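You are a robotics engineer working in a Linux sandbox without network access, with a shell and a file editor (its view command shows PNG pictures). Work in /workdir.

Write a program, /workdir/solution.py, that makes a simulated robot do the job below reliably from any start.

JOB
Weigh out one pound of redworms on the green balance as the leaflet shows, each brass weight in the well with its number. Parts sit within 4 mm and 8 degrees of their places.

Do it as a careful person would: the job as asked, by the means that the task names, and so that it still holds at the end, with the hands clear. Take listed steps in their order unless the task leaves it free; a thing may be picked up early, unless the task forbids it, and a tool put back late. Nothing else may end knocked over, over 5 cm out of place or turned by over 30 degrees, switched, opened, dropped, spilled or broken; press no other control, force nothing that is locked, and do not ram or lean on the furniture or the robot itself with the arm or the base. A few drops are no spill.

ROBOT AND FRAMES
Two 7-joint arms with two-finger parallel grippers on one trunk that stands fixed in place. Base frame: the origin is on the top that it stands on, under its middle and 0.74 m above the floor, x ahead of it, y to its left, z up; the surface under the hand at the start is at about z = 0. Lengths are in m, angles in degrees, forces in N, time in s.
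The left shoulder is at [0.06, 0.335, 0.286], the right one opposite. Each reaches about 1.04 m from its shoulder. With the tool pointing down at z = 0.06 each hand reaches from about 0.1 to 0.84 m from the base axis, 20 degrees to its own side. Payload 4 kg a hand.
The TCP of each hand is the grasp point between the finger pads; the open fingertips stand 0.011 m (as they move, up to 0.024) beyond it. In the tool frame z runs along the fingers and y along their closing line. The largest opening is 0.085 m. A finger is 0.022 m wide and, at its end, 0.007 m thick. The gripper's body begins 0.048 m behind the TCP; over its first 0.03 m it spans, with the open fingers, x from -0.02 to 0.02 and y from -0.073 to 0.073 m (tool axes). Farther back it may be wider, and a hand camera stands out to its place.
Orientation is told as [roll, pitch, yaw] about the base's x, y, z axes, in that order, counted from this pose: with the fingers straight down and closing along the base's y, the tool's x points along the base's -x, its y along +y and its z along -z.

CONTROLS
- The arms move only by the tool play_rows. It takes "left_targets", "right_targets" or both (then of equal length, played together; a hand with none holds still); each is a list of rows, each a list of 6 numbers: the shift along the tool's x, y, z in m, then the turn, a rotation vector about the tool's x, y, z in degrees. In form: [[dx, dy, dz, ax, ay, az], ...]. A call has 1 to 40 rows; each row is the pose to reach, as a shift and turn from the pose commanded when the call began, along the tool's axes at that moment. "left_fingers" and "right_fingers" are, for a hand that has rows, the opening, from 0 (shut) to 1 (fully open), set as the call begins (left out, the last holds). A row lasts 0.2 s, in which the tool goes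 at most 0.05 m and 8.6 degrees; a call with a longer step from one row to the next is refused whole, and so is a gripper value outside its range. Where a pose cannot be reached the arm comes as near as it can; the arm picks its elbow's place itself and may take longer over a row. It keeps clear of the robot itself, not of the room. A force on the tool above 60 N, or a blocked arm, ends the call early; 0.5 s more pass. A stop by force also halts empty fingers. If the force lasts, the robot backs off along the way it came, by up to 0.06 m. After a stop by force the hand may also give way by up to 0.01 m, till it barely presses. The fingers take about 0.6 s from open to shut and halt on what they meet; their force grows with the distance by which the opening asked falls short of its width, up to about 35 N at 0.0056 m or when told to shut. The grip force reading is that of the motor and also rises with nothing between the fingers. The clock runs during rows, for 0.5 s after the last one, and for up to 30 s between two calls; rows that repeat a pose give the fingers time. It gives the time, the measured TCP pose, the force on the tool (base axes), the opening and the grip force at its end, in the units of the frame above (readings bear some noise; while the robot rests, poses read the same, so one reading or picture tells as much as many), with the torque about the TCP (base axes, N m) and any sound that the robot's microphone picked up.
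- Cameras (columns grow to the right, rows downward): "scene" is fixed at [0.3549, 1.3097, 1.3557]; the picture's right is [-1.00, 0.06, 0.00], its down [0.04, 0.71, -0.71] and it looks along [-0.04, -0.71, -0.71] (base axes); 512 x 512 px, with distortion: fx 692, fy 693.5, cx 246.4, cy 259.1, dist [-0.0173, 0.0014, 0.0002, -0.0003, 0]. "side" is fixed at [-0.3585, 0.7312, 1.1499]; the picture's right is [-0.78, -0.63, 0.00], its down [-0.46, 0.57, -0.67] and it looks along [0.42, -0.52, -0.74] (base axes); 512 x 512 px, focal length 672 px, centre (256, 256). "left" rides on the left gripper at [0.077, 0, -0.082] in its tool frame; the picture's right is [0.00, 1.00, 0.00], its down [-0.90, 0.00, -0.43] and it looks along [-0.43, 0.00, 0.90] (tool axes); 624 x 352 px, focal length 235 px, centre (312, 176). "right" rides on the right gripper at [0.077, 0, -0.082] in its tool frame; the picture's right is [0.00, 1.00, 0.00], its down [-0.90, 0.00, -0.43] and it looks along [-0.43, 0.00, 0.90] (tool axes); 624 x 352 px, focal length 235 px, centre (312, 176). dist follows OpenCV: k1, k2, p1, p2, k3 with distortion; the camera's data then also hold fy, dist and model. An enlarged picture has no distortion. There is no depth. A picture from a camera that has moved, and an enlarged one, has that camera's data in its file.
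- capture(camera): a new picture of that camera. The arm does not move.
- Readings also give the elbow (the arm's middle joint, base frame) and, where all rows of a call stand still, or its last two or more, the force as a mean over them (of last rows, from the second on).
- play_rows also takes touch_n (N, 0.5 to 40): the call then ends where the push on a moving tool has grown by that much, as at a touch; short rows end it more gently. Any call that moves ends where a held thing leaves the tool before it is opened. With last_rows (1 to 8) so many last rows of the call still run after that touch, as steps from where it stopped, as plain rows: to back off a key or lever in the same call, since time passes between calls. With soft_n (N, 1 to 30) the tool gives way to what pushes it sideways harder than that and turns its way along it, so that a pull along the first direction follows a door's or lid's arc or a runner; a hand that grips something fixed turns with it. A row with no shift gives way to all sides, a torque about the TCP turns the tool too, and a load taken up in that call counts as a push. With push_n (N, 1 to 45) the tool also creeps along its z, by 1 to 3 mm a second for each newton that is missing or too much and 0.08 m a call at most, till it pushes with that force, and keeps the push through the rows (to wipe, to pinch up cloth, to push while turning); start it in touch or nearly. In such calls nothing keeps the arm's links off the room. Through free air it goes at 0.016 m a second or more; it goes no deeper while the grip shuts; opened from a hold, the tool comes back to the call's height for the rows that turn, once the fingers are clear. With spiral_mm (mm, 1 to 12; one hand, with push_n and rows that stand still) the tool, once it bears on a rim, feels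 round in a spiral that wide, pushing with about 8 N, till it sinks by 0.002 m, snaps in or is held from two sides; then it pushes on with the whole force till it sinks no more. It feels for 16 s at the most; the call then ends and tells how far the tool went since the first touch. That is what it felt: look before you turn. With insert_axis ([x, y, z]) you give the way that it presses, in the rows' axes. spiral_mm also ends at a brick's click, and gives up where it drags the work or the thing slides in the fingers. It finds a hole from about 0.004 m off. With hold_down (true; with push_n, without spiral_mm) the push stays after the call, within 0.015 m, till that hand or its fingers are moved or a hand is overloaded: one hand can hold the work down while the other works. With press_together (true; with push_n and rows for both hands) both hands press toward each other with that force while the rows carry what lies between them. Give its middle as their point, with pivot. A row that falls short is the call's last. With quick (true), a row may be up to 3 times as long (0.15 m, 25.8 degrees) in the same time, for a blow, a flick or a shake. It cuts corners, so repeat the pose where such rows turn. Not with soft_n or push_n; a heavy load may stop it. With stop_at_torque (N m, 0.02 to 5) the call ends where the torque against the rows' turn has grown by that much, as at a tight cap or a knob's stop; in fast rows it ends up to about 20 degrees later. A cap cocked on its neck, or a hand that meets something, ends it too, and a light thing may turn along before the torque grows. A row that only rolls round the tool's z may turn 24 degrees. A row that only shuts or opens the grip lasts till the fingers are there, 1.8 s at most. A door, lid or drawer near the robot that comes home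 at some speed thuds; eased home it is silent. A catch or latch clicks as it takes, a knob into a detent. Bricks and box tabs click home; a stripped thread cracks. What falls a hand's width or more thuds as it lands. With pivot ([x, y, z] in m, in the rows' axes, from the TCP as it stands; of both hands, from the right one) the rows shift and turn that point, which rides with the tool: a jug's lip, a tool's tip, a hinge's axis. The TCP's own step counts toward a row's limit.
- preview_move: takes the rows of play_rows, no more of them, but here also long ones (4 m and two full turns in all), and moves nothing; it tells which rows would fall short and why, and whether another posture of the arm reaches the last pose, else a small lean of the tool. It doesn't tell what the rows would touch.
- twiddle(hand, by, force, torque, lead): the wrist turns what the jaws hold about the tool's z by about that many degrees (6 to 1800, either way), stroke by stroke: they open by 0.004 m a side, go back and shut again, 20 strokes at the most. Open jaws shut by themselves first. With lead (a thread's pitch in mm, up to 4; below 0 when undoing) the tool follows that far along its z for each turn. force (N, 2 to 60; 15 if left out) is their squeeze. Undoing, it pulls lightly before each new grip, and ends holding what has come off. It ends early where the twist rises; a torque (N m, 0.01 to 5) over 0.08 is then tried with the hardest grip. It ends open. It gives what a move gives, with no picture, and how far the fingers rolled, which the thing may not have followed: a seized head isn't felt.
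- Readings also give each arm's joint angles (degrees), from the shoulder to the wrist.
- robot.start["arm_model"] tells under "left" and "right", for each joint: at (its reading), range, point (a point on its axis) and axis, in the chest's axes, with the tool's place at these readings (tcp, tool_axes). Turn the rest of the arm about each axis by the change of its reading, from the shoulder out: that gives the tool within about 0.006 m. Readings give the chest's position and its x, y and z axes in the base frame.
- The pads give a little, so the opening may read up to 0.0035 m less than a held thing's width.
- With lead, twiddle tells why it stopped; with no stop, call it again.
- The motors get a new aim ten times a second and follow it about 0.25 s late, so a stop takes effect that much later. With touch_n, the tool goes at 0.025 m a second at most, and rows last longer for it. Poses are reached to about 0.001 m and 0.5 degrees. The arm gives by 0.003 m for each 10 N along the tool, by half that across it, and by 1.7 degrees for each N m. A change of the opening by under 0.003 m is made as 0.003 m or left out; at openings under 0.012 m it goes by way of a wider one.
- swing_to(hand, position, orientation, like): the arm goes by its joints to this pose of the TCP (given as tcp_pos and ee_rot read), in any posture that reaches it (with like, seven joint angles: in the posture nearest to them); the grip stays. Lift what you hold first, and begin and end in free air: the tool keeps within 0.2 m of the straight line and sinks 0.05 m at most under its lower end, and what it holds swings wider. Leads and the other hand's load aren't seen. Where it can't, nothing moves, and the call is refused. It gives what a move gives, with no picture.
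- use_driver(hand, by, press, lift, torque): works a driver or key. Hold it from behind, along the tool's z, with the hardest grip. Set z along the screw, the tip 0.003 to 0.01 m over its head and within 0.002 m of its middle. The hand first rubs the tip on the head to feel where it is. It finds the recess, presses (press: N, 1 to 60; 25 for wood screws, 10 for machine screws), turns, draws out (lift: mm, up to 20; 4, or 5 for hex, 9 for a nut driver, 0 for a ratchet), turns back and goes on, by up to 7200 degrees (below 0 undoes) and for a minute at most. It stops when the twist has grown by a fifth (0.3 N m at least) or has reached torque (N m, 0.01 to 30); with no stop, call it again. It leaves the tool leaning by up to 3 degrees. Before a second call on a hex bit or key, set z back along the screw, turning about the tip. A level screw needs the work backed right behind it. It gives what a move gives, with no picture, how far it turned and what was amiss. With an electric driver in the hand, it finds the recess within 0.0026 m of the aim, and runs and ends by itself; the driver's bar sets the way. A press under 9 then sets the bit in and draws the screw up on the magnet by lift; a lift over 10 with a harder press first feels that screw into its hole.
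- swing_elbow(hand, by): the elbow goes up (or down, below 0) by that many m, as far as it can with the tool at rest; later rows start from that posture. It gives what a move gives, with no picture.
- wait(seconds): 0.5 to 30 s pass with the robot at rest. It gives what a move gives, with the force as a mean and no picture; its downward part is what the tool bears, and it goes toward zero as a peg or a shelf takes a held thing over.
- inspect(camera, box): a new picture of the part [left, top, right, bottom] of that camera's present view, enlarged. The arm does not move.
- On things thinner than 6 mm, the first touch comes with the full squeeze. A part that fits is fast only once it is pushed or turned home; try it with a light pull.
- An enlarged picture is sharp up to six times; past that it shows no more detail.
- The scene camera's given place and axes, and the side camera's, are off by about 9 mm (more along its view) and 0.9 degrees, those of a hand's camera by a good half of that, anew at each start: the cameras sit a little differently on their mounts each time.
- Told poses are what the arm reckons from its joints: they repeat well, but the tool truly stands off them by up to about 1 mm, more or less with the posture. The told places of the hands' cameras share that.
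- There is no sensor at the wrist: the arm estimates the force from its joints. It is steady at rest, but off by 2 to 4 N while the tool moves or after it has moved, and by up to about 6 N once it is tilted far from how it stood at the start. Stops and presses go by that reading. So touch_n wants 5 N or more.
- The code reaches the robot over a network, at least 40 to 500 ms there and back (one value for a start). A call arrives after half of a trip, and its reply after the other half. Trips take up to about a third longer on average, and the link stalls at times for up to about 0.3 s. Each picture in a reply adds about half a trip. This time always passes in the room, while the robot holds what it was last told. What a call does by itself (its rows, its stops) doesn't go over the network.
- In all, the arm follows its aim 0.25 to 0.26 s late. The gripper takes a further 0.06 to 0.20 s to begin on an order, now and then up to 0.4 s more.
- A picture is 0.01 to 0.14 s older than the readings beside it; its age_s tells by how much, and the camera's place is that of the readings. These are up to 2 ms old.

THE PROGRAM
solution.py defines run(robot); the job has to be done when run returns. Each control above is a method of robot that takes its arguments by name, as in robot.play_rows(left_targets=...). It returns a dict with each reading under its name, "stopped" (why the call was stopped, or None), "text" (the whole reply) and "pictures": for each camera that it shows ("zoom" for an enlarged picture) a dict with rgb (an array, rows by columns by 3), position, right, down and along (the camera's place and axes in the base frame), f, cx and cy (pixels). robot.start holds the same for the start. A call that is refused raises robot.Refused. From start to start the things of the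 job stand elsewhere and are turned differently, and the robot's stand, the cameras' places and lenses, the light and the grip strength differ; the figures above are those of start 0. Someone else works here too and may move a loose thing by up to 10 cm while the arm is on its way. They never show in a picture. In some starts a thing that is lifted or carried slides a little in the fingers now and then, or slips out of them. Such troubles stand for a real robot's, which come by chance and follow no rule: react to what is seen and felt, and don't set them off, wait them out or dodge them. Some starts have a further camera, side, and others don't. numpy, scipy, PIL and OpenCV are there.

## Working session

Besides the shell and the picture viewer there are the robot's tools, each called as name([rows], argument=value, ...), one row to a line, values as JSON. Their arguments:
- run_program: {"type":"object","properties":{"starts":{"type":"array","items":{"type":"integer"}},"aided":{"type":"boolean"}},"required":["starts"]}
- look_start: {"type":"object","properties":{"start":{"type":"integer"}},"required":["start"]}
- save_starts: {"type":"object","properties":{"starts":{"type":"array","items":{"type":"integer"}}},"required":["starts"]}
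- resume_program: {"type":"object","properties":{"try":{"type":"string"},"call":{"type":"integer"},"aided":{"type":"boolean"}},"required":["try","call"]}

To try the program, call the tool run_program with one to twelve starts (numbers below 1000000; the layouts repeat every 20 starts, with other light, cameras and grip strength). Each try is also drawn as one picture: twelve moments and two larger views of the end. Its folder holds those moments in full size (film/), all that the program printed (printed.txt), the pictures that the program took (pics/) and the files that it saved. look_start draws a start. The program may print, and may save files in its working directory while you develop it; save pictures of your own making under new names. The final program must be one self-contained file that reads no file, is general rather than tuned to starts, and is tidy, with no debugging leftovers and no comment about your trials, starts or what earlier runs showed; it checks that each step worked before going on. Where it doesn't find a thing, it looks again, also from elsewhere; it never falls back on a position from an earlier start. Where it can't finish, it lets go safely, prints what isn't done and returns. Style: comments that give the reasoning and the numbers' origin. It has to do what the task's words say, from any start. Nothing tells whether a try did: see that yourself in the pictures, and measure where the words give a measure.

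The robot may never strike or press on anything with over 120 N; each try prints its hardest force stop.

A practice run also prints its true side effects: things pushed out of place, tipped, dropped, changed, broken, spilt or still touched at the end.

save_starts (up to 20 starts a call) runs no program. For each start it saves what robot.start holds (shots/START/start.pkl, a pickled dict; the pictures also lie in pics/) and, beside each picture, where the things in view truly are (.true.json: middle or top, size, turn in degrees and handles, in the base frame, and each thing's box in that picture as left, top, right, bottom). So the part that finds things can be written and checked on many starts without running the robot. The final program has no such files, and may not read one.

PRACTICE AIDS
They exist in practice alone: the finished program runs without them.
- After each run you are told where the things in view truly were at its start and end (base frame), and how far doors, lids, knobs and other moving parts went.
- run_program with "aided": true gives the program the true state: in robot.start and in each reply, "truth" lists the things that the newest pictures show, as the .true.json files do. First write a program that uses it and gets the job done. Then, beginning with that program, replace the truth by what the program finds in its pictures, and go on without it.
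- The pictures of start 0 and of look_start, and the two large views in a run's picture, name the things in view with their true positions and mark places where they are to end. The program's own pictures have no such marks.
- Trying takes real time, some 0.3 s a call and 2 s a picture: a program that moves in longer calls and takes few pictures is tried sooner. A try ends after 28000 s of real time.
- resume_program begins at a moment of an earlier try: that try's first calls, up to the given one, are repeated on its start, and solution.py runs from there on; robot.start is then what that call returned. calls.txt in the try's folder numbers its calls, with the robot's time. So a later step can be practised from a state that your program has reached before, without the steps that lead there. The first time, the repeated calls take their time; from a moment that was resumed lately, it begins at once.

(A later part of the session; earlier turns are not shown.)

```bash
cd /workdir && cat src/80_handle.py
```

```text
# ----------------------------------------------------------------------------
# Taking and setting down
# ----------------------------------------------------------------------------
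TOUCH = 7  # newtons; the estimate is off by up to 4 while the tool moves
FIRM = 10  # the same, plus the 4.5 N with which the loaded beam pushes back


def gauge(scene, arm):
    """Measures how the held thing sits in the fingers, which may have pushed it or let it slide."""
    thing, blockers = arm.held, scene.room.blockers([arm.held])
    # The pads centre it and line it up: it can only have slid in their plane or swivelled about the closing line.
    doubts = doubt((0.002, 0.0007), 0.002, (1, 4), 2, inv(arm.grip))
    view = arm.look(thing, 0.015)
    share, seen = refined(Thing(thing.shape, view.tool @ arm.grip), [view], doubts, blockers)
    if share < CLEAR:
        wide = arm.look(thing, 0.03)
        guesses = [Thing(thing.shape, wide.tool @ rigid((x, 0, z)) @ spin(Y, turn) @ arm.grip)
                   for x, z, turn in product((-0.005, 0, 0.005), (0, 0.006, 0.012, 0.018), (-30, -15, 0, 15, 30))]
        better, slid = refined(best_fit(guesses, [wide], 1.5 * doubts, 0.003, blockers)[1], [wide], doubts, blockers)
        if better > max(FOUND, share + 0.13):  # the best of sixty guesses gains up to 0.1 by chance alone
            share, seen, view = better, slid, wide
    if share < FAINT - 0.1:  # in front of its like, a thing shows fewer of its edges than it otherwise would
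        raise Setback(f"the {thing.shape.name} is not as expected in the fingers", thing)
    measured = inv(view.tool) @ seen.pose
    # Reflections in a cup's wall put its fit off by about 1 mm, so half of a small change is believed.
    small = thing.shape.clear and np.linalg.norm((measured - arm.grip)[:3, 3]) < 0.004
    arm.grip = blend(arm.grip, measured, 0 if share < FAINT else 0.5 if small else 1)
    thing.pose = view.tool @ arm.grip


def locate(scene, arm, thing, doubts):
    """Measures a thing anew from where the hand is; each posture has its own small error."""
    if not scene.refit(thing, [arm.look(thing, 0.015)], doubts):
        raise Setback(f"the {thing.shape.name} is no longer where it was", thing)


def take(scene, plan):
    arm, thing, hold = plan.arm, plan.thing, plan.hold
    name, before = thing.shape.name, thing.middle
    arm.go(plan.q, shifted(thing.pose @ hold.pose, BACK))
    locate(scene, arm, thing, doubt(0.003, 0.001, 1.5, 2))
    if np.linalg.norm(thing.middle - before) > 0.004:  # more than the plan's clearances allow for
        raise Setback(f"the {name} has shifted")
    grasp = thing.pose @ hold.pose @ arm.lag
    arm.set_fingers(plan.opening)
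    if not arm.move([shifted(grasp, BACK - 0.01), grasp], touch_n=TOUCH):
        raise Setback(f"the hand was stopped short of the {name}", thing)
    arm.set_fingers(0)
    if not -0.007 < arm.width - hold.width < 0.003:  # the pads give by up to 3.5 mm
        arm.set_fingers(plan.opening)
        raise Setback(f"the fingers did not close on the {name} as they should", thing)
    arm.held, arm.grip = thing, inv(hold.pose)
    if not arm.move([shifted(grasp, 0, RISE), shifted(grasp, BACK, RISE)], step=0.008):
        raise Setback(f"the {name} could not be lifted", thing)


def lower(scene, arm, place, goal):
    """Brings the held thing down into its place. The play is 1.5 mm, so it is measured on the way."""
    thing, carrier = arm.held, scene.all(place.carrier)[0]
    turn = spin(Z, heading(inv(scene.seat(place)) @ goal))
    lowest = Balance.LOWEST + (Tray.FLOOR if thing.shape.round else 0)

    def aim(height, aside=(0, 0)):
        return rigid((*aside, height)) @ scene.seat(place) @ turn @ inv(arm.grip) @ arm.lag

    if thing.shape.round:
        locate(scene, arm, carrier, doubt(0.002, 0.004, 0.3, 1.5))
    # The rim stands 8 mm above the seat. After a miss, the next tries feel round about.
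    for aside in 0.0015 * np.array([(0, 0), (0, 0), (1, 0), (-0.5, 0.87), (-0.5, -0.87)]):
        if not arm.move([aim(0.014)], touch_n=TOUCH):
            raise Setback(f"something is in the way of the {thing.shape.name}", carrier)
        gauge(scene, arm)
        if thing.shape.round:
            scene.refit(carrier, [arm.look(carrier, 0.005)], doubt(0.0007, 0.001, 0.2, 0.4))
        # A raised pan gives way, so only near its stop does the height tell the seat from the rim.
        sink = max(0.0005, scene.seat(place)[2, 3] - lowest - 0.0005)
        arm.move([aim(0.012, aside), aim(-sink, aside)], step=0.003, touch_n=FIRM)
        # On a rim it may swivel in the fingers instead of stopping the arm: the foot's highest point tells.
        lag = arm.lag
        gauge(scene, arm)
        arm.lag = lag  # that picture was taken while the arm gave
        if carry(thing.pose, thing.shape.foot)[:, 2].max() < lowest + 0.005:
            if sink > 0.002:
                arm.move([aim(0, aside)], step=0.002)  # lets the pan come back gently
            return
        arm.move([shifted(arm.pose, 0, 0.014)], step=0.004)
    raise Setback(f"the {thing.shape.name} would not go into its place", carrier)


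def release(arm, width):
    arm.held = None
    arm.set_fingers(max(width, arm.width) + SPARE[1])
    arm.move([shifted(arm.pose, BACK)], step=0.008)
    arm.open()


def put(scene, plan):
    """Sets the held thing down: in its place if there is a way, else at a free spot. Tells which."""
    arm, thing, place, width, stow = plan.arm, plan.thing, plan.place, plan.hold.width, plan.stow
    for _ in range(3):  # it may slide in the fingers on the way, and then the way is chosen anew
        grip = arm.grip
        stow = best_stow(arm, thing, Hold(0, inv(grip), width), destinations(scene, arm, thing, place)) or stow
        arm.go(stow.q, shifted(stow.goal @ inv(grip), 0, HOVER))
        gauge(scene, arm)
        slid = twist(inv(grip) @ arm.grip)
        if np.linalg.norm(slid[:3]) < 0.003 and np.linalg.norm(slid[3:]) < np.radians(6):
            break
    if stow.final:
        lower(scene, arm, place, stow.goal)
    else:
        down = stow.goal @ inv(arm.grip) @ arm.lag
        arm.move([shifted(down, 0, HOVER - 0.01), shifted(down, 0, -0.002)], touch_n=TOUCH)
    release(arm, width)
    return stow.final


def perches(shape):
    """Poses, told from the seat, in which one side of the foot rests on the rim, 8 mm up."""
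    for turn, over in product(range(0, 360, 45), (0.003, 0.007)):
        half = carry(spin(Z, -turn), shape.foot)[:, 0].max()
        lean = turned_about(np.eye(4), -half * X, spin(Y, -np.degrees(np.arctan2(0.008, 2 * half - over))))
        yield spin(Z, turn) @ rigid(over * X) @ lean @ spin(Z, -turn)


def verify(scene, thing, place, views):
    """Makes sure that a thing sits in its place. A bad or faint result earns pictures from two more sides."""
    shape = thing.shape
    doubts = doubt(0.0015, 0.002, 3, 0) if shape.round else doubt(0.0015, 0.004, 1, 1.5)
    seat = scene.seat(place) @ spin(Z, heading(inv(scene.seat(place)) @ thing.pose))
    for enough in (CLEAR, FOUND):
        if shape.round:
            thing.pose = seat
        share = scene.refit(thing, views, doubts)
        rival, perched = best_fit([Thing(shape, seat @ pose) for pose in perches(shape)], views, doubts, 0.002,
                                  scene.room.blockers([thing]))
        if rival > max(share + 0.03, FAINT):
            share, thing.pose = rival, perched.pose
        if share >= enough and scene.sits(thing, place):
            thing.pose = thing.pose @ aligned(Z, thing.pose[2, :3])  # what sits in its place stands level
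            return
        if enough == CLEAR:
            views = views + scene.close_views(thing, (35, 35), 0.015, views)
    thing.place = None
    raise Setback(f"the {shape.name} does not sit right", *([] if share >= FOUND else [thing]))


def carry_out(scene, plan):
    arm, thing, place = plan.arm, plan.thing, plan.place
    carrier = scene.all(place.carrier)[0]
    arm.other.park()
    if plan.stow.final and place.carrier is BALANCE:
        # A tray hides its pan. So the pan is measured first, from the posture that will bring the tray.
        arm.go(plan.stow.q)
        locate(scene, arm, carrier, doubt(0.002, 0.001, 0, 1))
    take(scene, plan)
    gauge(scene, arm)
    if not put(scene, plan):
        locate(scene, arm, thing, doubt(0.002, 0.002, 3, 2))
        scene.settle(thing)
        return
    thing.place = place
    if thing.shape.round:  # the pan may have moved when the fingers let go
        scene.refit(carrier, [arm.look(carrier, 0.01)], doubt(0.001, 0.004, 0.3, 1))
    verify(scene, thing, place, [arm.look(thing, 0.015)])


def let_go(scene, arm):
    """After a setback: sets down whatever is held, by feel, and takes the hand out into free air."""
    thing = arm.held
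    if thing:
        arm.move([shifted(arm.pose, 0, max(0.015, HOVER + 0.03 - thing.shell[:, 2].min()))], step=0.008)
        stow = best_stow(arm, thing, Hold(0, inv(arm.grip), arm.width), destinations(scene, arm, thing, None))
        with suppress(NoWay):
            if stow:
                arm.go(stow.q, shifted(stow.goal @ inv(arm.grip), 0, HOVER))
        arm.move([shifted(arm.pose, 0, -thing.shell[:, 2].min() - 0.01)], touch_n=TOUCH)
        release(arm, arm.width)
    arm.escape(Arm.TRANSIT)
    arm.open()
    return [thing] if thing else []
```

```bash
cd /workdir && cat src/45_room.py src/50_arm.py src/55_look.py
```

```text
# ----------------------------------------------------------------------------
# Clearance: the arm and hand as balls, everything else as convex solids
# ----------------------------------------------------------------------------
FULL_OPENING = 0.085
PAD_HALF, PAD_LENGTH, PAD_THICK = 0.011, 0.0375, 0.0075
AMPLE = 0.03  # more clearance than this counts for no more


def fingertip(width):
    """How far the tips stand beyond the TCP: they ride on links 57.5 mm long."""
    return np.sqrt(0.0575 ** 2 - (width / 2 - 0.0057) ** 2) - 0.033


def knuckles(width):
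    """(y, z) of a finger's inner and outer pin, and of the pins that their links hang from."""
    a, tip = width / 2, fingertip(width)
    return np.array([[a + 0.008, tip - 0.0445], [a + 0.026, tip - 0.051],
                     [0.013, -0.0775], [0.062, -0.062 - 0.3 * width]])


@lru_cache(maxsize=None)
def hand_balls(width):
    """Rows of (x, y, z, radius) in the tool frame that cover the hand at this opening."""
    a, tip = width / 2, fingertip(width)
    inner, outer, inner_top, outer_top = knuckles(width)
    r = PAD_THICK / 2
    finger = [(x, a + 0.0105, tip - 0.011 - 0.006 * k, 0.0035) for x in (-0.004, 0.004) for k in range(6)]
    finger += [(x, a + r, tip - r - 0.005 * k, r)
               for x in np.linspace(r - PAD_HALF, PAD_HALF - r, 4) for k in range(7)]
    finger += [(x, y, tip, 0) for x in (-PAD_HALF, 0, PAD_HALF) for y in (a, a + PAD_THICK)]
    finger += [(x, *p, 0.007) for x in (-0.008, 0.008) for p in np.linspace(inner, outer, 3)]
    finger += [(x, *p, 0.007) for x in (-0.013, 0.013) for p in np.linspace(inner, inner_top, 6)[1:]]
    finger += [(x, *p, 0.009) for x in (-0.011, 0.011) for p in np.linspace(outer, outer_top, 4)[1:]]
    finger += [(0, 0.01, -0.063, 0.016), (0, 0.028, -0.085, 0.018), (0.052, 0.03, -0.15, 0.028)]
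    # The body, the camera with its bracket, and the small box opposite.
    body = [(0, 0, z, 0.048) for z in (-0.138, -0.175, -0.215, -0.255)]
    body += [(0.082, 0, -0.099, 0.026), (0.05, 0, -0.115, 0.018), (0.052, 0, -0.15, 0.028),
             (-0.04, 0, -0.094, 0.023)]
    finger = np.array(finger)
    return np.r_[finger, finger * [1, -1, 1, 1], body]


def finger_solids(width):
    """What of the fingers stands in their own camera's view, in the tool frame."""
    a, tip = width / 2, fingertip(width)
    spans = [(PAD_HALF, a, a + PAD_THICK, tip - PAD_LENGTH, tip),
             (0.008, a + PAD_THICK, a + 0.014, tip - 0.04, tip - 0.006),
             (0.016, a + 0.001, a + 0.034, -0.06, tip - 0.037), (0.02, 0, 0.073, -0.09, -0.046)]
    return [box((-hx, hx), sorted((s * y0, s * y1)), (z0, z1))
            for hx, y0, y1, z0, z1 in spans for s in (-1, 1)]


def link_balls(points):
    """Balls along the upper arm and forearm, for each posture's joint points."""
    shoulder, elbow, wrist = points[:, 1, None], points[:, 3, None], points[:, 5, None]
    t = np.linspace(0.2, 1, 5)[None, :, None]
    centres = np.concatenate([shoulder + t * (elbow - shoulder), elbow + t * (wrist - elbow)], 1)
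    return centres, np.array([0.06, 0.055, 0.055, 0.06, 0.075, 0.06, 0.05, 0.05, 0.055, 0.065])


def spread(poses, balls):
    """The balls' centres at each of the poses."""
    return balls[:, :3] @ poses[:, :3, :3].transpose(0, 2, 1) + poses[:, None, :3, 3]


class Room:
    """All that the arms must not run into."""
    # The bench is 1.4 m wide and stands in a corner, under a shelf, with the leaflet at its
    # back, in the middle. These bounds are counted from the leaflet, with 2 cm to spare.
    RIGHT_WALL, LEFT_END, BACK_WALL, SHELF_FRONT, SHELF_UNDER = -0.68, 0.68, 0.09, -0.16, 0.68
    COLUMN, SELF_MARGIN = 0.046, 0.010  # an arm's foot, and how far the robot keeps off itself

    def __init__(self, shoulders):
        self.things = []
        # Hands travel above this height, so that a thing that is not where it is believed to be
        # comes to no harm: first above the balance's dial, once that is found above the cups.
        self.travel = 0.14
        self.columns = [cone(0, self.COLUMN, s[2], self.COLUMN, s[0], s[1]) for s in shoulders]
        self.shoulders = np.array(shoulders)
        # The camera mast between the arms: foot, clamp, and a pole that leans back.
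        pole = placed(cone(0, 0.025, 0.9, 0.025, sides=8), rigid(0.1 * Z) @ spin(Y, -14))
        self.mast = [cone(0, 0.048, 0.08, 0.048), box((-0.12, 0.078), (-0.032, 0.032), (0.06, 0.115)), pole]

    def set_bounds(self, x, y_min, y_max):
        """x: that of the leaflet."""
        self.x_max, self.span, far = x + self.BACK_WALL, (y_min, y_max), (-2, 2)
        self.walls = [box((self.x_max, 2), far, far), box(far, (-2, y_min), far), box(far, (y_max, 2), (-2, 0.3)),
                      box((x + self.SHELF_FRONT, 2), far, (self.SHELF_UNDER, 2))]

    def assume_bounds(self, rightmost):
        """Until the leaflet is seen, only the space close round the arms counts as free."""
        self.set_bounds(0.62, min(-0.46, rightmost), 0.75)
        self.walls += [placed(LEAFLET.solids[0], rigid((0.61, y, 0))) for y in (-0.2, 0.1, 0.4)]

    def learn_bounds(self, leaflet):
        x, y = leaflet.pose[:2, 3]
        self.set_bounds(x, y + self.RIGHT_WALL, y + self.LEFT_END)

    def gap(self, centres, radii, skip=(), columns=True, floor=0.0):
        """The least clearance of each row of balls."""
        gaps = np.minimum(centres[..., 2] - radii - floor, AMPLE)
        # Each row's bounding ball spares the test against what is far off.
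        middles = centres.mean(1)
        reach = (np.linalg.norm(centres - middles[:, None], axis=2) + radii).max(1) + AMPLE
        solids = [(solid, 0) for solid in self.walls + self.mast]
        solids += [(solid, self.SELF_MARGIN) for solid in self.columns if columns]
        for solid, margin in solids:
            rows = np.flatnonzero(distance(solid, middles) < reach + margin)
            gaps[rows] = np.minimum(gaps[rows], distance(solid, centres[rows]) - radii - margin)
        for thing in self.things:
            if thing in skip:
                continue
            rows = np.flatnonzero(np.linalg.norm(middles - thing.middle, axis=1) < reach + thing.shape.radius)
            i, j = np.nonzero(np.linalg.norm(centres[rows] - thing.middle, axis=2)
                              < thing.shape.radius + radii + AMPLE)
            i = rows[i]
            for solid in thing.solids if len(i) else ():
                gaps[i, j] = np.minimum(gaps[i, j], distance(solid, centres[i, j]) - radii[j])
        return gaps.min(1)

    def blockers(self, skip=()):
        """The solids that can hide a thing from a camera."""
        return self.columns + self.mast + [s for t in self.things if t not in skip for s in t.solids]


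# ----------------------------------------------------------------------------
# An arm: its state, its clearance and its moves
# ----------------------------------------------------------------------------
class Setback(Exception):
    """A move or step did not go as planned. doubted: things that may not be where they were believed to be."""

    def __init__(self, reason, *doubted):
        super().__init__(reason)
        self.doubted = doubted


class NoWay(Setback):
    """A move was not begun, for want of a free way."""


class Arm:
    TRANSIT = 0.02  # clearance asked of a swing, whose way is known less well than that of rows

    def __init__(self, robot, name, chain, room):
        self.robot, self.name, self.chain, self.room = robot, name, chain, room
        self.camera, self.other = Camera(robot.start, name), None
        self.lag = np.eye(4)  # from the pose that the last picture told to the one that was asked
        self.held, self.grip = None, None  # the thing in the fingers, and its pose in the tool frame
        self.read(robot.start)

    def read(self, reply, aim=None):
        """Rows count from the commanded pose, so that is kept unless the arm stopped or fell far short.

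        The measured pose bears 0.4 mm of noise, and gives by 3 mm under 10 N.
        """
        self.q = np.array(reply[self.name + "_joint angles"])
        self.width = reply[self.name + "_width"]
        self.force = np.array(reply[self.name + "_contact_force"])
        self.pose = tool_pose(reply, self.name)
        miss = twist(inv(aim) @ self.pose) if aim is not None else np.ones(6)
        reached = not reply["stopped"] and np.linalg.norm(miss[:3]) < 0.007 and np.linalg.norm(miss[3:]) < 0.05
        if reached:
            self.pose = aim
        if self.held:
            self.held.pose = self.pose @ self.grip
            if self.width < 0.004:  # the thinnest part of anything is a weight's neck, 9 mm
                lost, self.held = self.held, None
                raise Setback(f"the {lost.shape.name} slipped out of the fingers", lost)
        return reached

    def look(self, thing=None, spare=0.0):
        """A picture from the hand's camera, enlarged to the thing and that much round it."""
        picture = None
        if thing:
            seen = carry(inv(self.pose @ self.camera.mount), thing.shell)
            depth = np.maximum(seen[:, 2:], 0.02)
            uv, margin = seen[:, :2] / depth * self.camera.f + self.camera.centre, spare * self.camera.f / depth
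            corners = np.clip([(uv - margin).min(0), (uv + margin).max(0)], 0, self.camera.size).astype(int)
            part = (corners[1] - corners[0]) / self.camera.size
            if part.min() > 0.02 and part.max() < 0.9:
                picture = self.robot.inspect(camera=self.name, box=corners.ravel().tolist())["pictures"]["zoom"]
        view = View(self.camera, picture or self.robot.capture(camera=self.name)["pictures"][self.name], self.width)
        self.lag = inv(view.tool) @ self.pose
        return view

    # -- clearance ------------------------------------------------------------
    def balls(self):
        balls = hand_balls(round(self.width, 3))
        if self.held:
            balls = np.r_[balls, np.c_[carry(self.grip, self.held.shape.shell), np.zeros(len(self.held.shape.shell))]]
        return balls

    def hand_gap(self, poses, balls, skip=(), floor=0.0):
        return self.room.gap(spread(poses, balls), balls[:, 3], [self.held, *skip], floor=floor)

    def body(self, q, balls):
        """Centres and radii of the large balls of hand and arm."""
        tool, points, _ = self.chain.forward(q)
        links, radii = link_balls(points)
        large = np.r_[balls[balls[:, 3] > 0.02], [[0, 0, -0.035, 0.08]]]
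        return np.concatenate([links, spread(tool, large)], 1), np.r_[radii, large[:, 3]]

    def arm_gap(self, q, balls):
        """Clearance of the links from the room, and of links and hand from the rest of the robot."""
        mine, radii = self.body(q, balls)
        gap = self.room.gap(mine[:, :10], radii[:10], [self.held], columns=False)
        theirs, their_radii = self.other.body(self.other.q[None], self.other.balls())
        theirs = np.r_[theirs[0], self.other.chain.shoulder - [0 * Z, 0.1 * Z, 0.2 * Z]]
        their_radii = np.r_[their_radii, 0.07, 0.05, 0.05]
        apart = np.linalg.norm(mine[:, :, None] - theirs, axis=3) - radii[:, None] - their_radii
        own = np.concatenate([np.tile(self.chain.shoulder, (len(q), 1, 1)), mine[:, :3]], 1)
        folded = np.linalg.norm(mine[:, 9:, None] - own[:, None], axis=3) - radii[9:, None] - 0.06
        return np.minimum(gap, np.minimum(apart.min((1, 2)), folded.min((1, 2))) - Room.SELF_MARGIN)

    def gaps(self, q, floor=0.0):
        balls = self.balls()
        return np.array([self.hand_gap(self.chain.forward(q)[0], balls, floor=floor), self.arm_gap(q, balls)])

    def gap(self, q, floor=0.0):
        return self.gaps(q, floor).min(0)

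    def effort(self, q, start=None):
        """A cost for reaching postures: travel, a swivelled elbow, a straight wrist, near limits."""
        travel = np.abs(q - (self.q if start is None else start)) @ [1, 1, 0.7, 0.7, 0.5, 0.5, 0.4]
        return (travel / 400 + np.abs(q[:, 2]) / 150 + np.maximum(25 - np.abs(q[:, 5]), 0) / 25
                + np.maximum(12 - self.chain.slack(q), 0) / 12)

    # -- ways through free air ------------------------------------------------
    def clear_between(self, a, b, need, floor=0.0):
        q = np.linspace(a, b, 2 + int(np.abs(b - a).max() / 1.5))
        return self.gap(q[::6], floor).min() >= need and self.gap(q, floor).min() >= need

    def raised(self, q, height):
        """The postures that lift the tool from q, leaning it upright on the way if need be."""
        pose = self.chain.pose(q)
        outward = unit((pose[:3, 3] - self.chain.shoulder) * [1, 1, 0])
        for away in (0, 0.5, 1):
            up, reached = self.chain.follow([q], (rigid(height * (Z + away * outward)) @ pose)[None], 6)
            if reached[0] and self.chain.slack(up)[0] > 1:
                return up[0]
        return q

    def route(self, goal):
        """Postures to swing through to the goal: straight if free, else over the top, else round."""
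        start = self.q
        needs = np.clip(self.gap(np.array([start, goal])), -0.002, self.TRANSIT) - 0.001
        # If an end is in a narrow place, the way to it may be as narrow, but only if no wider one is found.
        for need in dict.fromkeys([self.TRANSIT - 0.001, max(needs.min(), 0.002)]):
            for h0, h1 in ((0, 0), (0.05, 0), (0, 0.05), (0.06, 0.06), (0.12, 0.04), (0.04, 0.12),
                           (0.12, 0.12), (0.2, 0.1), (0.1, 0.2), (0.2, 0.2)):
                a = self.raised(start, h0) if h0 else start
                b = self.raised(goal, h1) if h1 else goal
                if (self.clear_between(a, b, need, self.room.travel + self.TRANSIT - need)
                        and self.clear_between(start, a, needs[0]) and self.clear_between(b, goal, needs[1])):
                    return [a, b, goal]
        return self.detour(start, goal, needs)

    def detour(self, start, goal, needs):
        """Grows a tree of free swings from each end, through random postures, until they meet."""
        rng = np.random.default_rng(0)
        trees = [[[start]], [[goal]]]
        low, high = np.minimum(start, goal) - 35, np.maximum(start, goal) + 35
        for turn in range(400):
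            side = turn % 2
            aim = np.clip(rng.uniform(low, high), *(self.chain.range + [3, -3]).T)
            way = min(trees[side], key=lambda w: np.abs(w[-1] - aim).sum())
            aim = way[-1] + (aim - way[-1]) * rng.uniform(0.15, 0.7)
            if self.gap(aim[None], self.room.travel)[0] < self.TRANSIT or not self.clear_between(way[-1], aim, needs[side]):
                continue
            trees[side].append(way + [aim])
            back = min(trees[1 - side], key=lambda w: np.abs(w[-1] - aim).sum())
            if self.clear_between(aim, back[-1], needs[1 - side]):
                way = way + [aim] + back[::-1]
                return (way[::-1] if side else way)[1:]
        raise NoWay(f"no free way for the {self.name} arm")

    def escape(self, need):
        """If the clearance is less than need, makes a short straight move along which it only grows."""
        now = self.gaps(self.q[None])
        if now.min() >= need:
            return
        best, goal, lengths = now.min(), None, np.linspace(0.01, 0.15, 15)
        # Back along the fingers is the way they came; another must be clearly better to be taken.
        for way in [-self.pose[:3, 2], *unit(np.array([w for w in product((-1, 0, 1), repeat=3) if any(w)]))]:
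            poses = np.array([rigid(length * way) @ self.pose for length in lengths])
            q, reached = self.chain.follow(np.tile(self.q, (len(poses), 1)), poses, 8)
            gaps = self.gaps(q)
            # Hand and links each keep what clearance they have won, up to the need.
            growing = (gaps > np.minimum(np.maximum.accumulate(np.c_[now, gaps[:, :-1]], 1), need) - 0.001).all(0)
            merit = np.where(np.cumprod(growing & reached & (self.chain.slack(q) > 0)),
                             np.minimum(gaps.min(0), self.TRANSIT + 0.005) - 0.02 * lengths, -1)
            if merit.max() > best + 0.002:
                best, goal = merit.max(), poses[merit.argmax()]
        if goal is not None:
            self.move([goal], step=0.008)

    def go(self, goal, pose=None):
        """Swings to a posture; pose is the exact one that it stands for."""
        self.escape(0.002)
        way = self.route(goal)
        for i, q in enumerate(way):
            # Swings of at most 70 degrees stay near the straight line, as swing_to demands.
            # The last joint only spins the tool.
            span = np.abs(q - self.q) * [1, 1, 1, 1, 1, 1, 0.4]
            last = i == len(way) - 1
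            if not last and (np.abs(q - self.q).max() < 1 or np.array_equal(q, goal)):
                continue
            stops = np.linspace(self.q, q, 2 + int(span.max() / 70))[1:]
            for k, stop in enumerate(stops):
                exact = last and pose is not None and k == len(stops) - 1
                self.swing(stop, pose if exact else self.chain.pose(stop))

    def visit(self, poses):
        """Goes to the easiest of the poses that is free. Tells whether there was one."""
        q, index = self.chain.solve(np.array(poses))
        free = np.flatnonzero(self.gap(q) > 0.01) if len(q) else index
        for i in free[np.argsort(self.effort(q[free]) + index[free])[:3]]:
            with suppress(NoWay):
                self.go(q[i], poses[index[i]])
                return True
        return False

    def park(self):
        """Out of the other arm's way: to its own side, as far as the wall allows, and well above the bench."""
        side = np.sign(self.chain.shoulder[1])
        spot = np.array([0.3, max(0.55 * side, self.room.span[0] + 0.14), 0.34])
        if np.linalg.norm(self.pose[:3, 3] - spot) > 0.01:
            if not self.visit([rigid(spot) @ spin(Z, side * yaw) @ FINGERS_DOWN for yaw in (170, 130, 90)]):
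                raise NoWay(f"no room to park the {self.name} arm")

    def swing(self, q, pose):
        turn = Rotation.from_matrix((pose @ FINGERS_DOWN)[:3, :3]).as_euler("xyz", degrees=True)
        try:
            reply = self.robot.swing_to(hand=self.name, position=pose[:3, 3].tolist(),
                                        orientation=turn.tolist(), like=q.tolist())
        except self.robot.Refused:
            between = np.linspace(self.q, q, 3 + int(np.abs(q - self.q).max() / 10))[1:-1]
            if not self.move([*self.chain.forward(between)[0], pose], step=0.03):
                raise Setback(f"the {self.name} arm could not swing there")
            return
        if not self.read(reply, pose):
            raise Setback(f"the {self.name} arm stopped on its way: {reply['stopped']}")

    # -- straight moves -------------------------------------------------------
    def rows(self, poses, step):
        rows, at = [], self.pose
        for pose in poses:
            change = twist(inv(at) @ pose)
            n = int(max(np.linalg.norm(change[:3]) / step, np.degrees(np.linalg.norm(change[3:])) / 6)) + 1
            rows += [twist(inv(self.pose) @ blend(at, pose, k / n)) for k in range(1, n + 1)]
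            at = pose
        return [[*row[:3].tolist(), *np.degrees(row[3:]).tolist()] for row in rows]

    def move(self, poses, step=0.012, **options):
        """Straight lines through the poses, step metres a row. Tells whether it got there."""
        rows = self.rows(poses, step)
        if len(rows) > 40:
            half = len(poses) // 2
            first = poses[:half] if half else [blend(self.pose, poses[0], 0.5)]
            return self.move(first, step, **options) and self.move(poses[half:], step, **options)
        return self.read(self.robot.play_rows(**{self.name + "_targets": rows}, **options), poses[-1])

    def set_fingers(self, width):
        """Five rows at rest give the fingers their 0.6 s and the delay before they begin."""
        reply = self.robot.play_rows(**{self.name + "_targets": [[0] * 6] * 5,
                                        self.name + "_fingers": float(np.clip(width / FULL_OPENING, 0, 1))})
        self.read(reply, self.pose)

    def open(self):
        """Opens the fingers wide, out of the camera's view, after rising as far as that takes."""
        if self.width < FULL_OPENING - 0.005:
            for up in (0, 0.03, 0.06, 0.1):
                pose = shifted(self.pose, 0, up)
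                if self.hand_gap(pose[None], hand_balls(FULL_OPENING))[0] > 0.005:
                    break
            if up:
                self.move([pose])
            self.set_fingers(FULL_OPENING)


# ----------------------------------------------------------------------------
# Where to look from
# ----------------------------------------------------------------------------
def survey_poses(side, turn):
    """Poses from which a hand's camera sees its half of the bench from all round. Each turn gives others."""
    stations = [(0.37, 0.30, -15, 0), (0.35, 0, 90, 10), (0.36, 0.12, 140, 0), (0.33, 0.35, 180, 0), (0.33, 0.55, 150, 10)]
    aside = 0.05 * np.sign(turn) * np.array([np.cos(2 * turn), np.sin(2 * turn), 0])
    return [rigid(aside + [x, side * y, 0.32]) @ spin(Z, side * (yaw + 50 * turn)) @ spin(Y, pitch) @ FINGERS_DOWN
            for x, y, yaw, pitch in stations]


def viewpoints(arm, thing, slant, unlike, farther=0.0):
    """Postures from which the arm's camera sees the thing well, the best first.

    slant: the wanted angle of the line of sight from the vertical. unlike: camera poses to differ from.
    """
    mount, poses, cost = arm.camera.mount, [], []
    ranges = 0.21 + 0.9 * thing.shape.radius + farther + np.array([0, 0.04, 0.08])
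    for yaw, pitch, roll in product(range(0, 360, 15), (-30, -15, 0, 15, 30), (-25, 0, 25)):
        tool = spin(Z, yaw) @ spin(Y, pitch) @ spin(X, roll) @ FINGERS_DOWN
        camera = tool @ mount
        sight = camera[:3, :3] @ unit(Z - 0.15 * Y)  # a little above the picture's centre, clear of the fingers
        off = abs(angle(sight, -Z) - slant)
        if off < 25:
            alike = sum(max(0, 1 - np.linalg.norm(twist(inv(c) @ camera)[3:]) / 1.6)
                        + max(0, 1 - angle(sight, thing.middle - c[:3, 3]) / 50) for c in unlike)
            for k, reach in enumerate(ranges):
                poses.append(rigid(thing.middle - reach * sight - camera[:3, 3]) @ tool)
                cost.append(off / 25 + 0.2 * k + abs(roll) / 100 + abs(pitch) / 150 + 1.5 * alike)
    poses, cost = np.array(poses), np.array(cost)
    q, index = arm.chain.solve(poses, (0, -30, 30))
    cost = cost[index] + arm.effort(q)
    blockers, own = arm.room.blockers([thing]), finger_solids(arm.width)
    shell = thing.shell[::max(1, len(thing.shape.shell) // 40)] + 0.003 * Z  # a little up, off what it stands on
    found = []
    for batch in np.array_split(np.argsort(cost), len(cost) // 40 + 1):
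        if len(batch) == 0 or (found and cost[batch[0]] > min(c for c, _ in found)):
            break
        for i in batch[arm.gap(q[batch], arm.room.travel) >= Arm.TRANSIT]:
            tool = poses[index[i]]
            lost = hidden(blockers, (tool @ mount)[:3, 3], shell)
            lost |= hidden(own, mount[:3, 3], carry(inv(tool), shell), -0.003)
            seen = carry(inv(tool @ mount), shell)
            lost |= (np.abs(seen[:, :2]) / seen[:, 2:] * arm.camera.f > 0.47 * arm.camera.size).any(1)
            found.append((cost[i] + 5 * lost.mean(), i))
    return [q[i] for _, i in sorted(found)[:4]]
```

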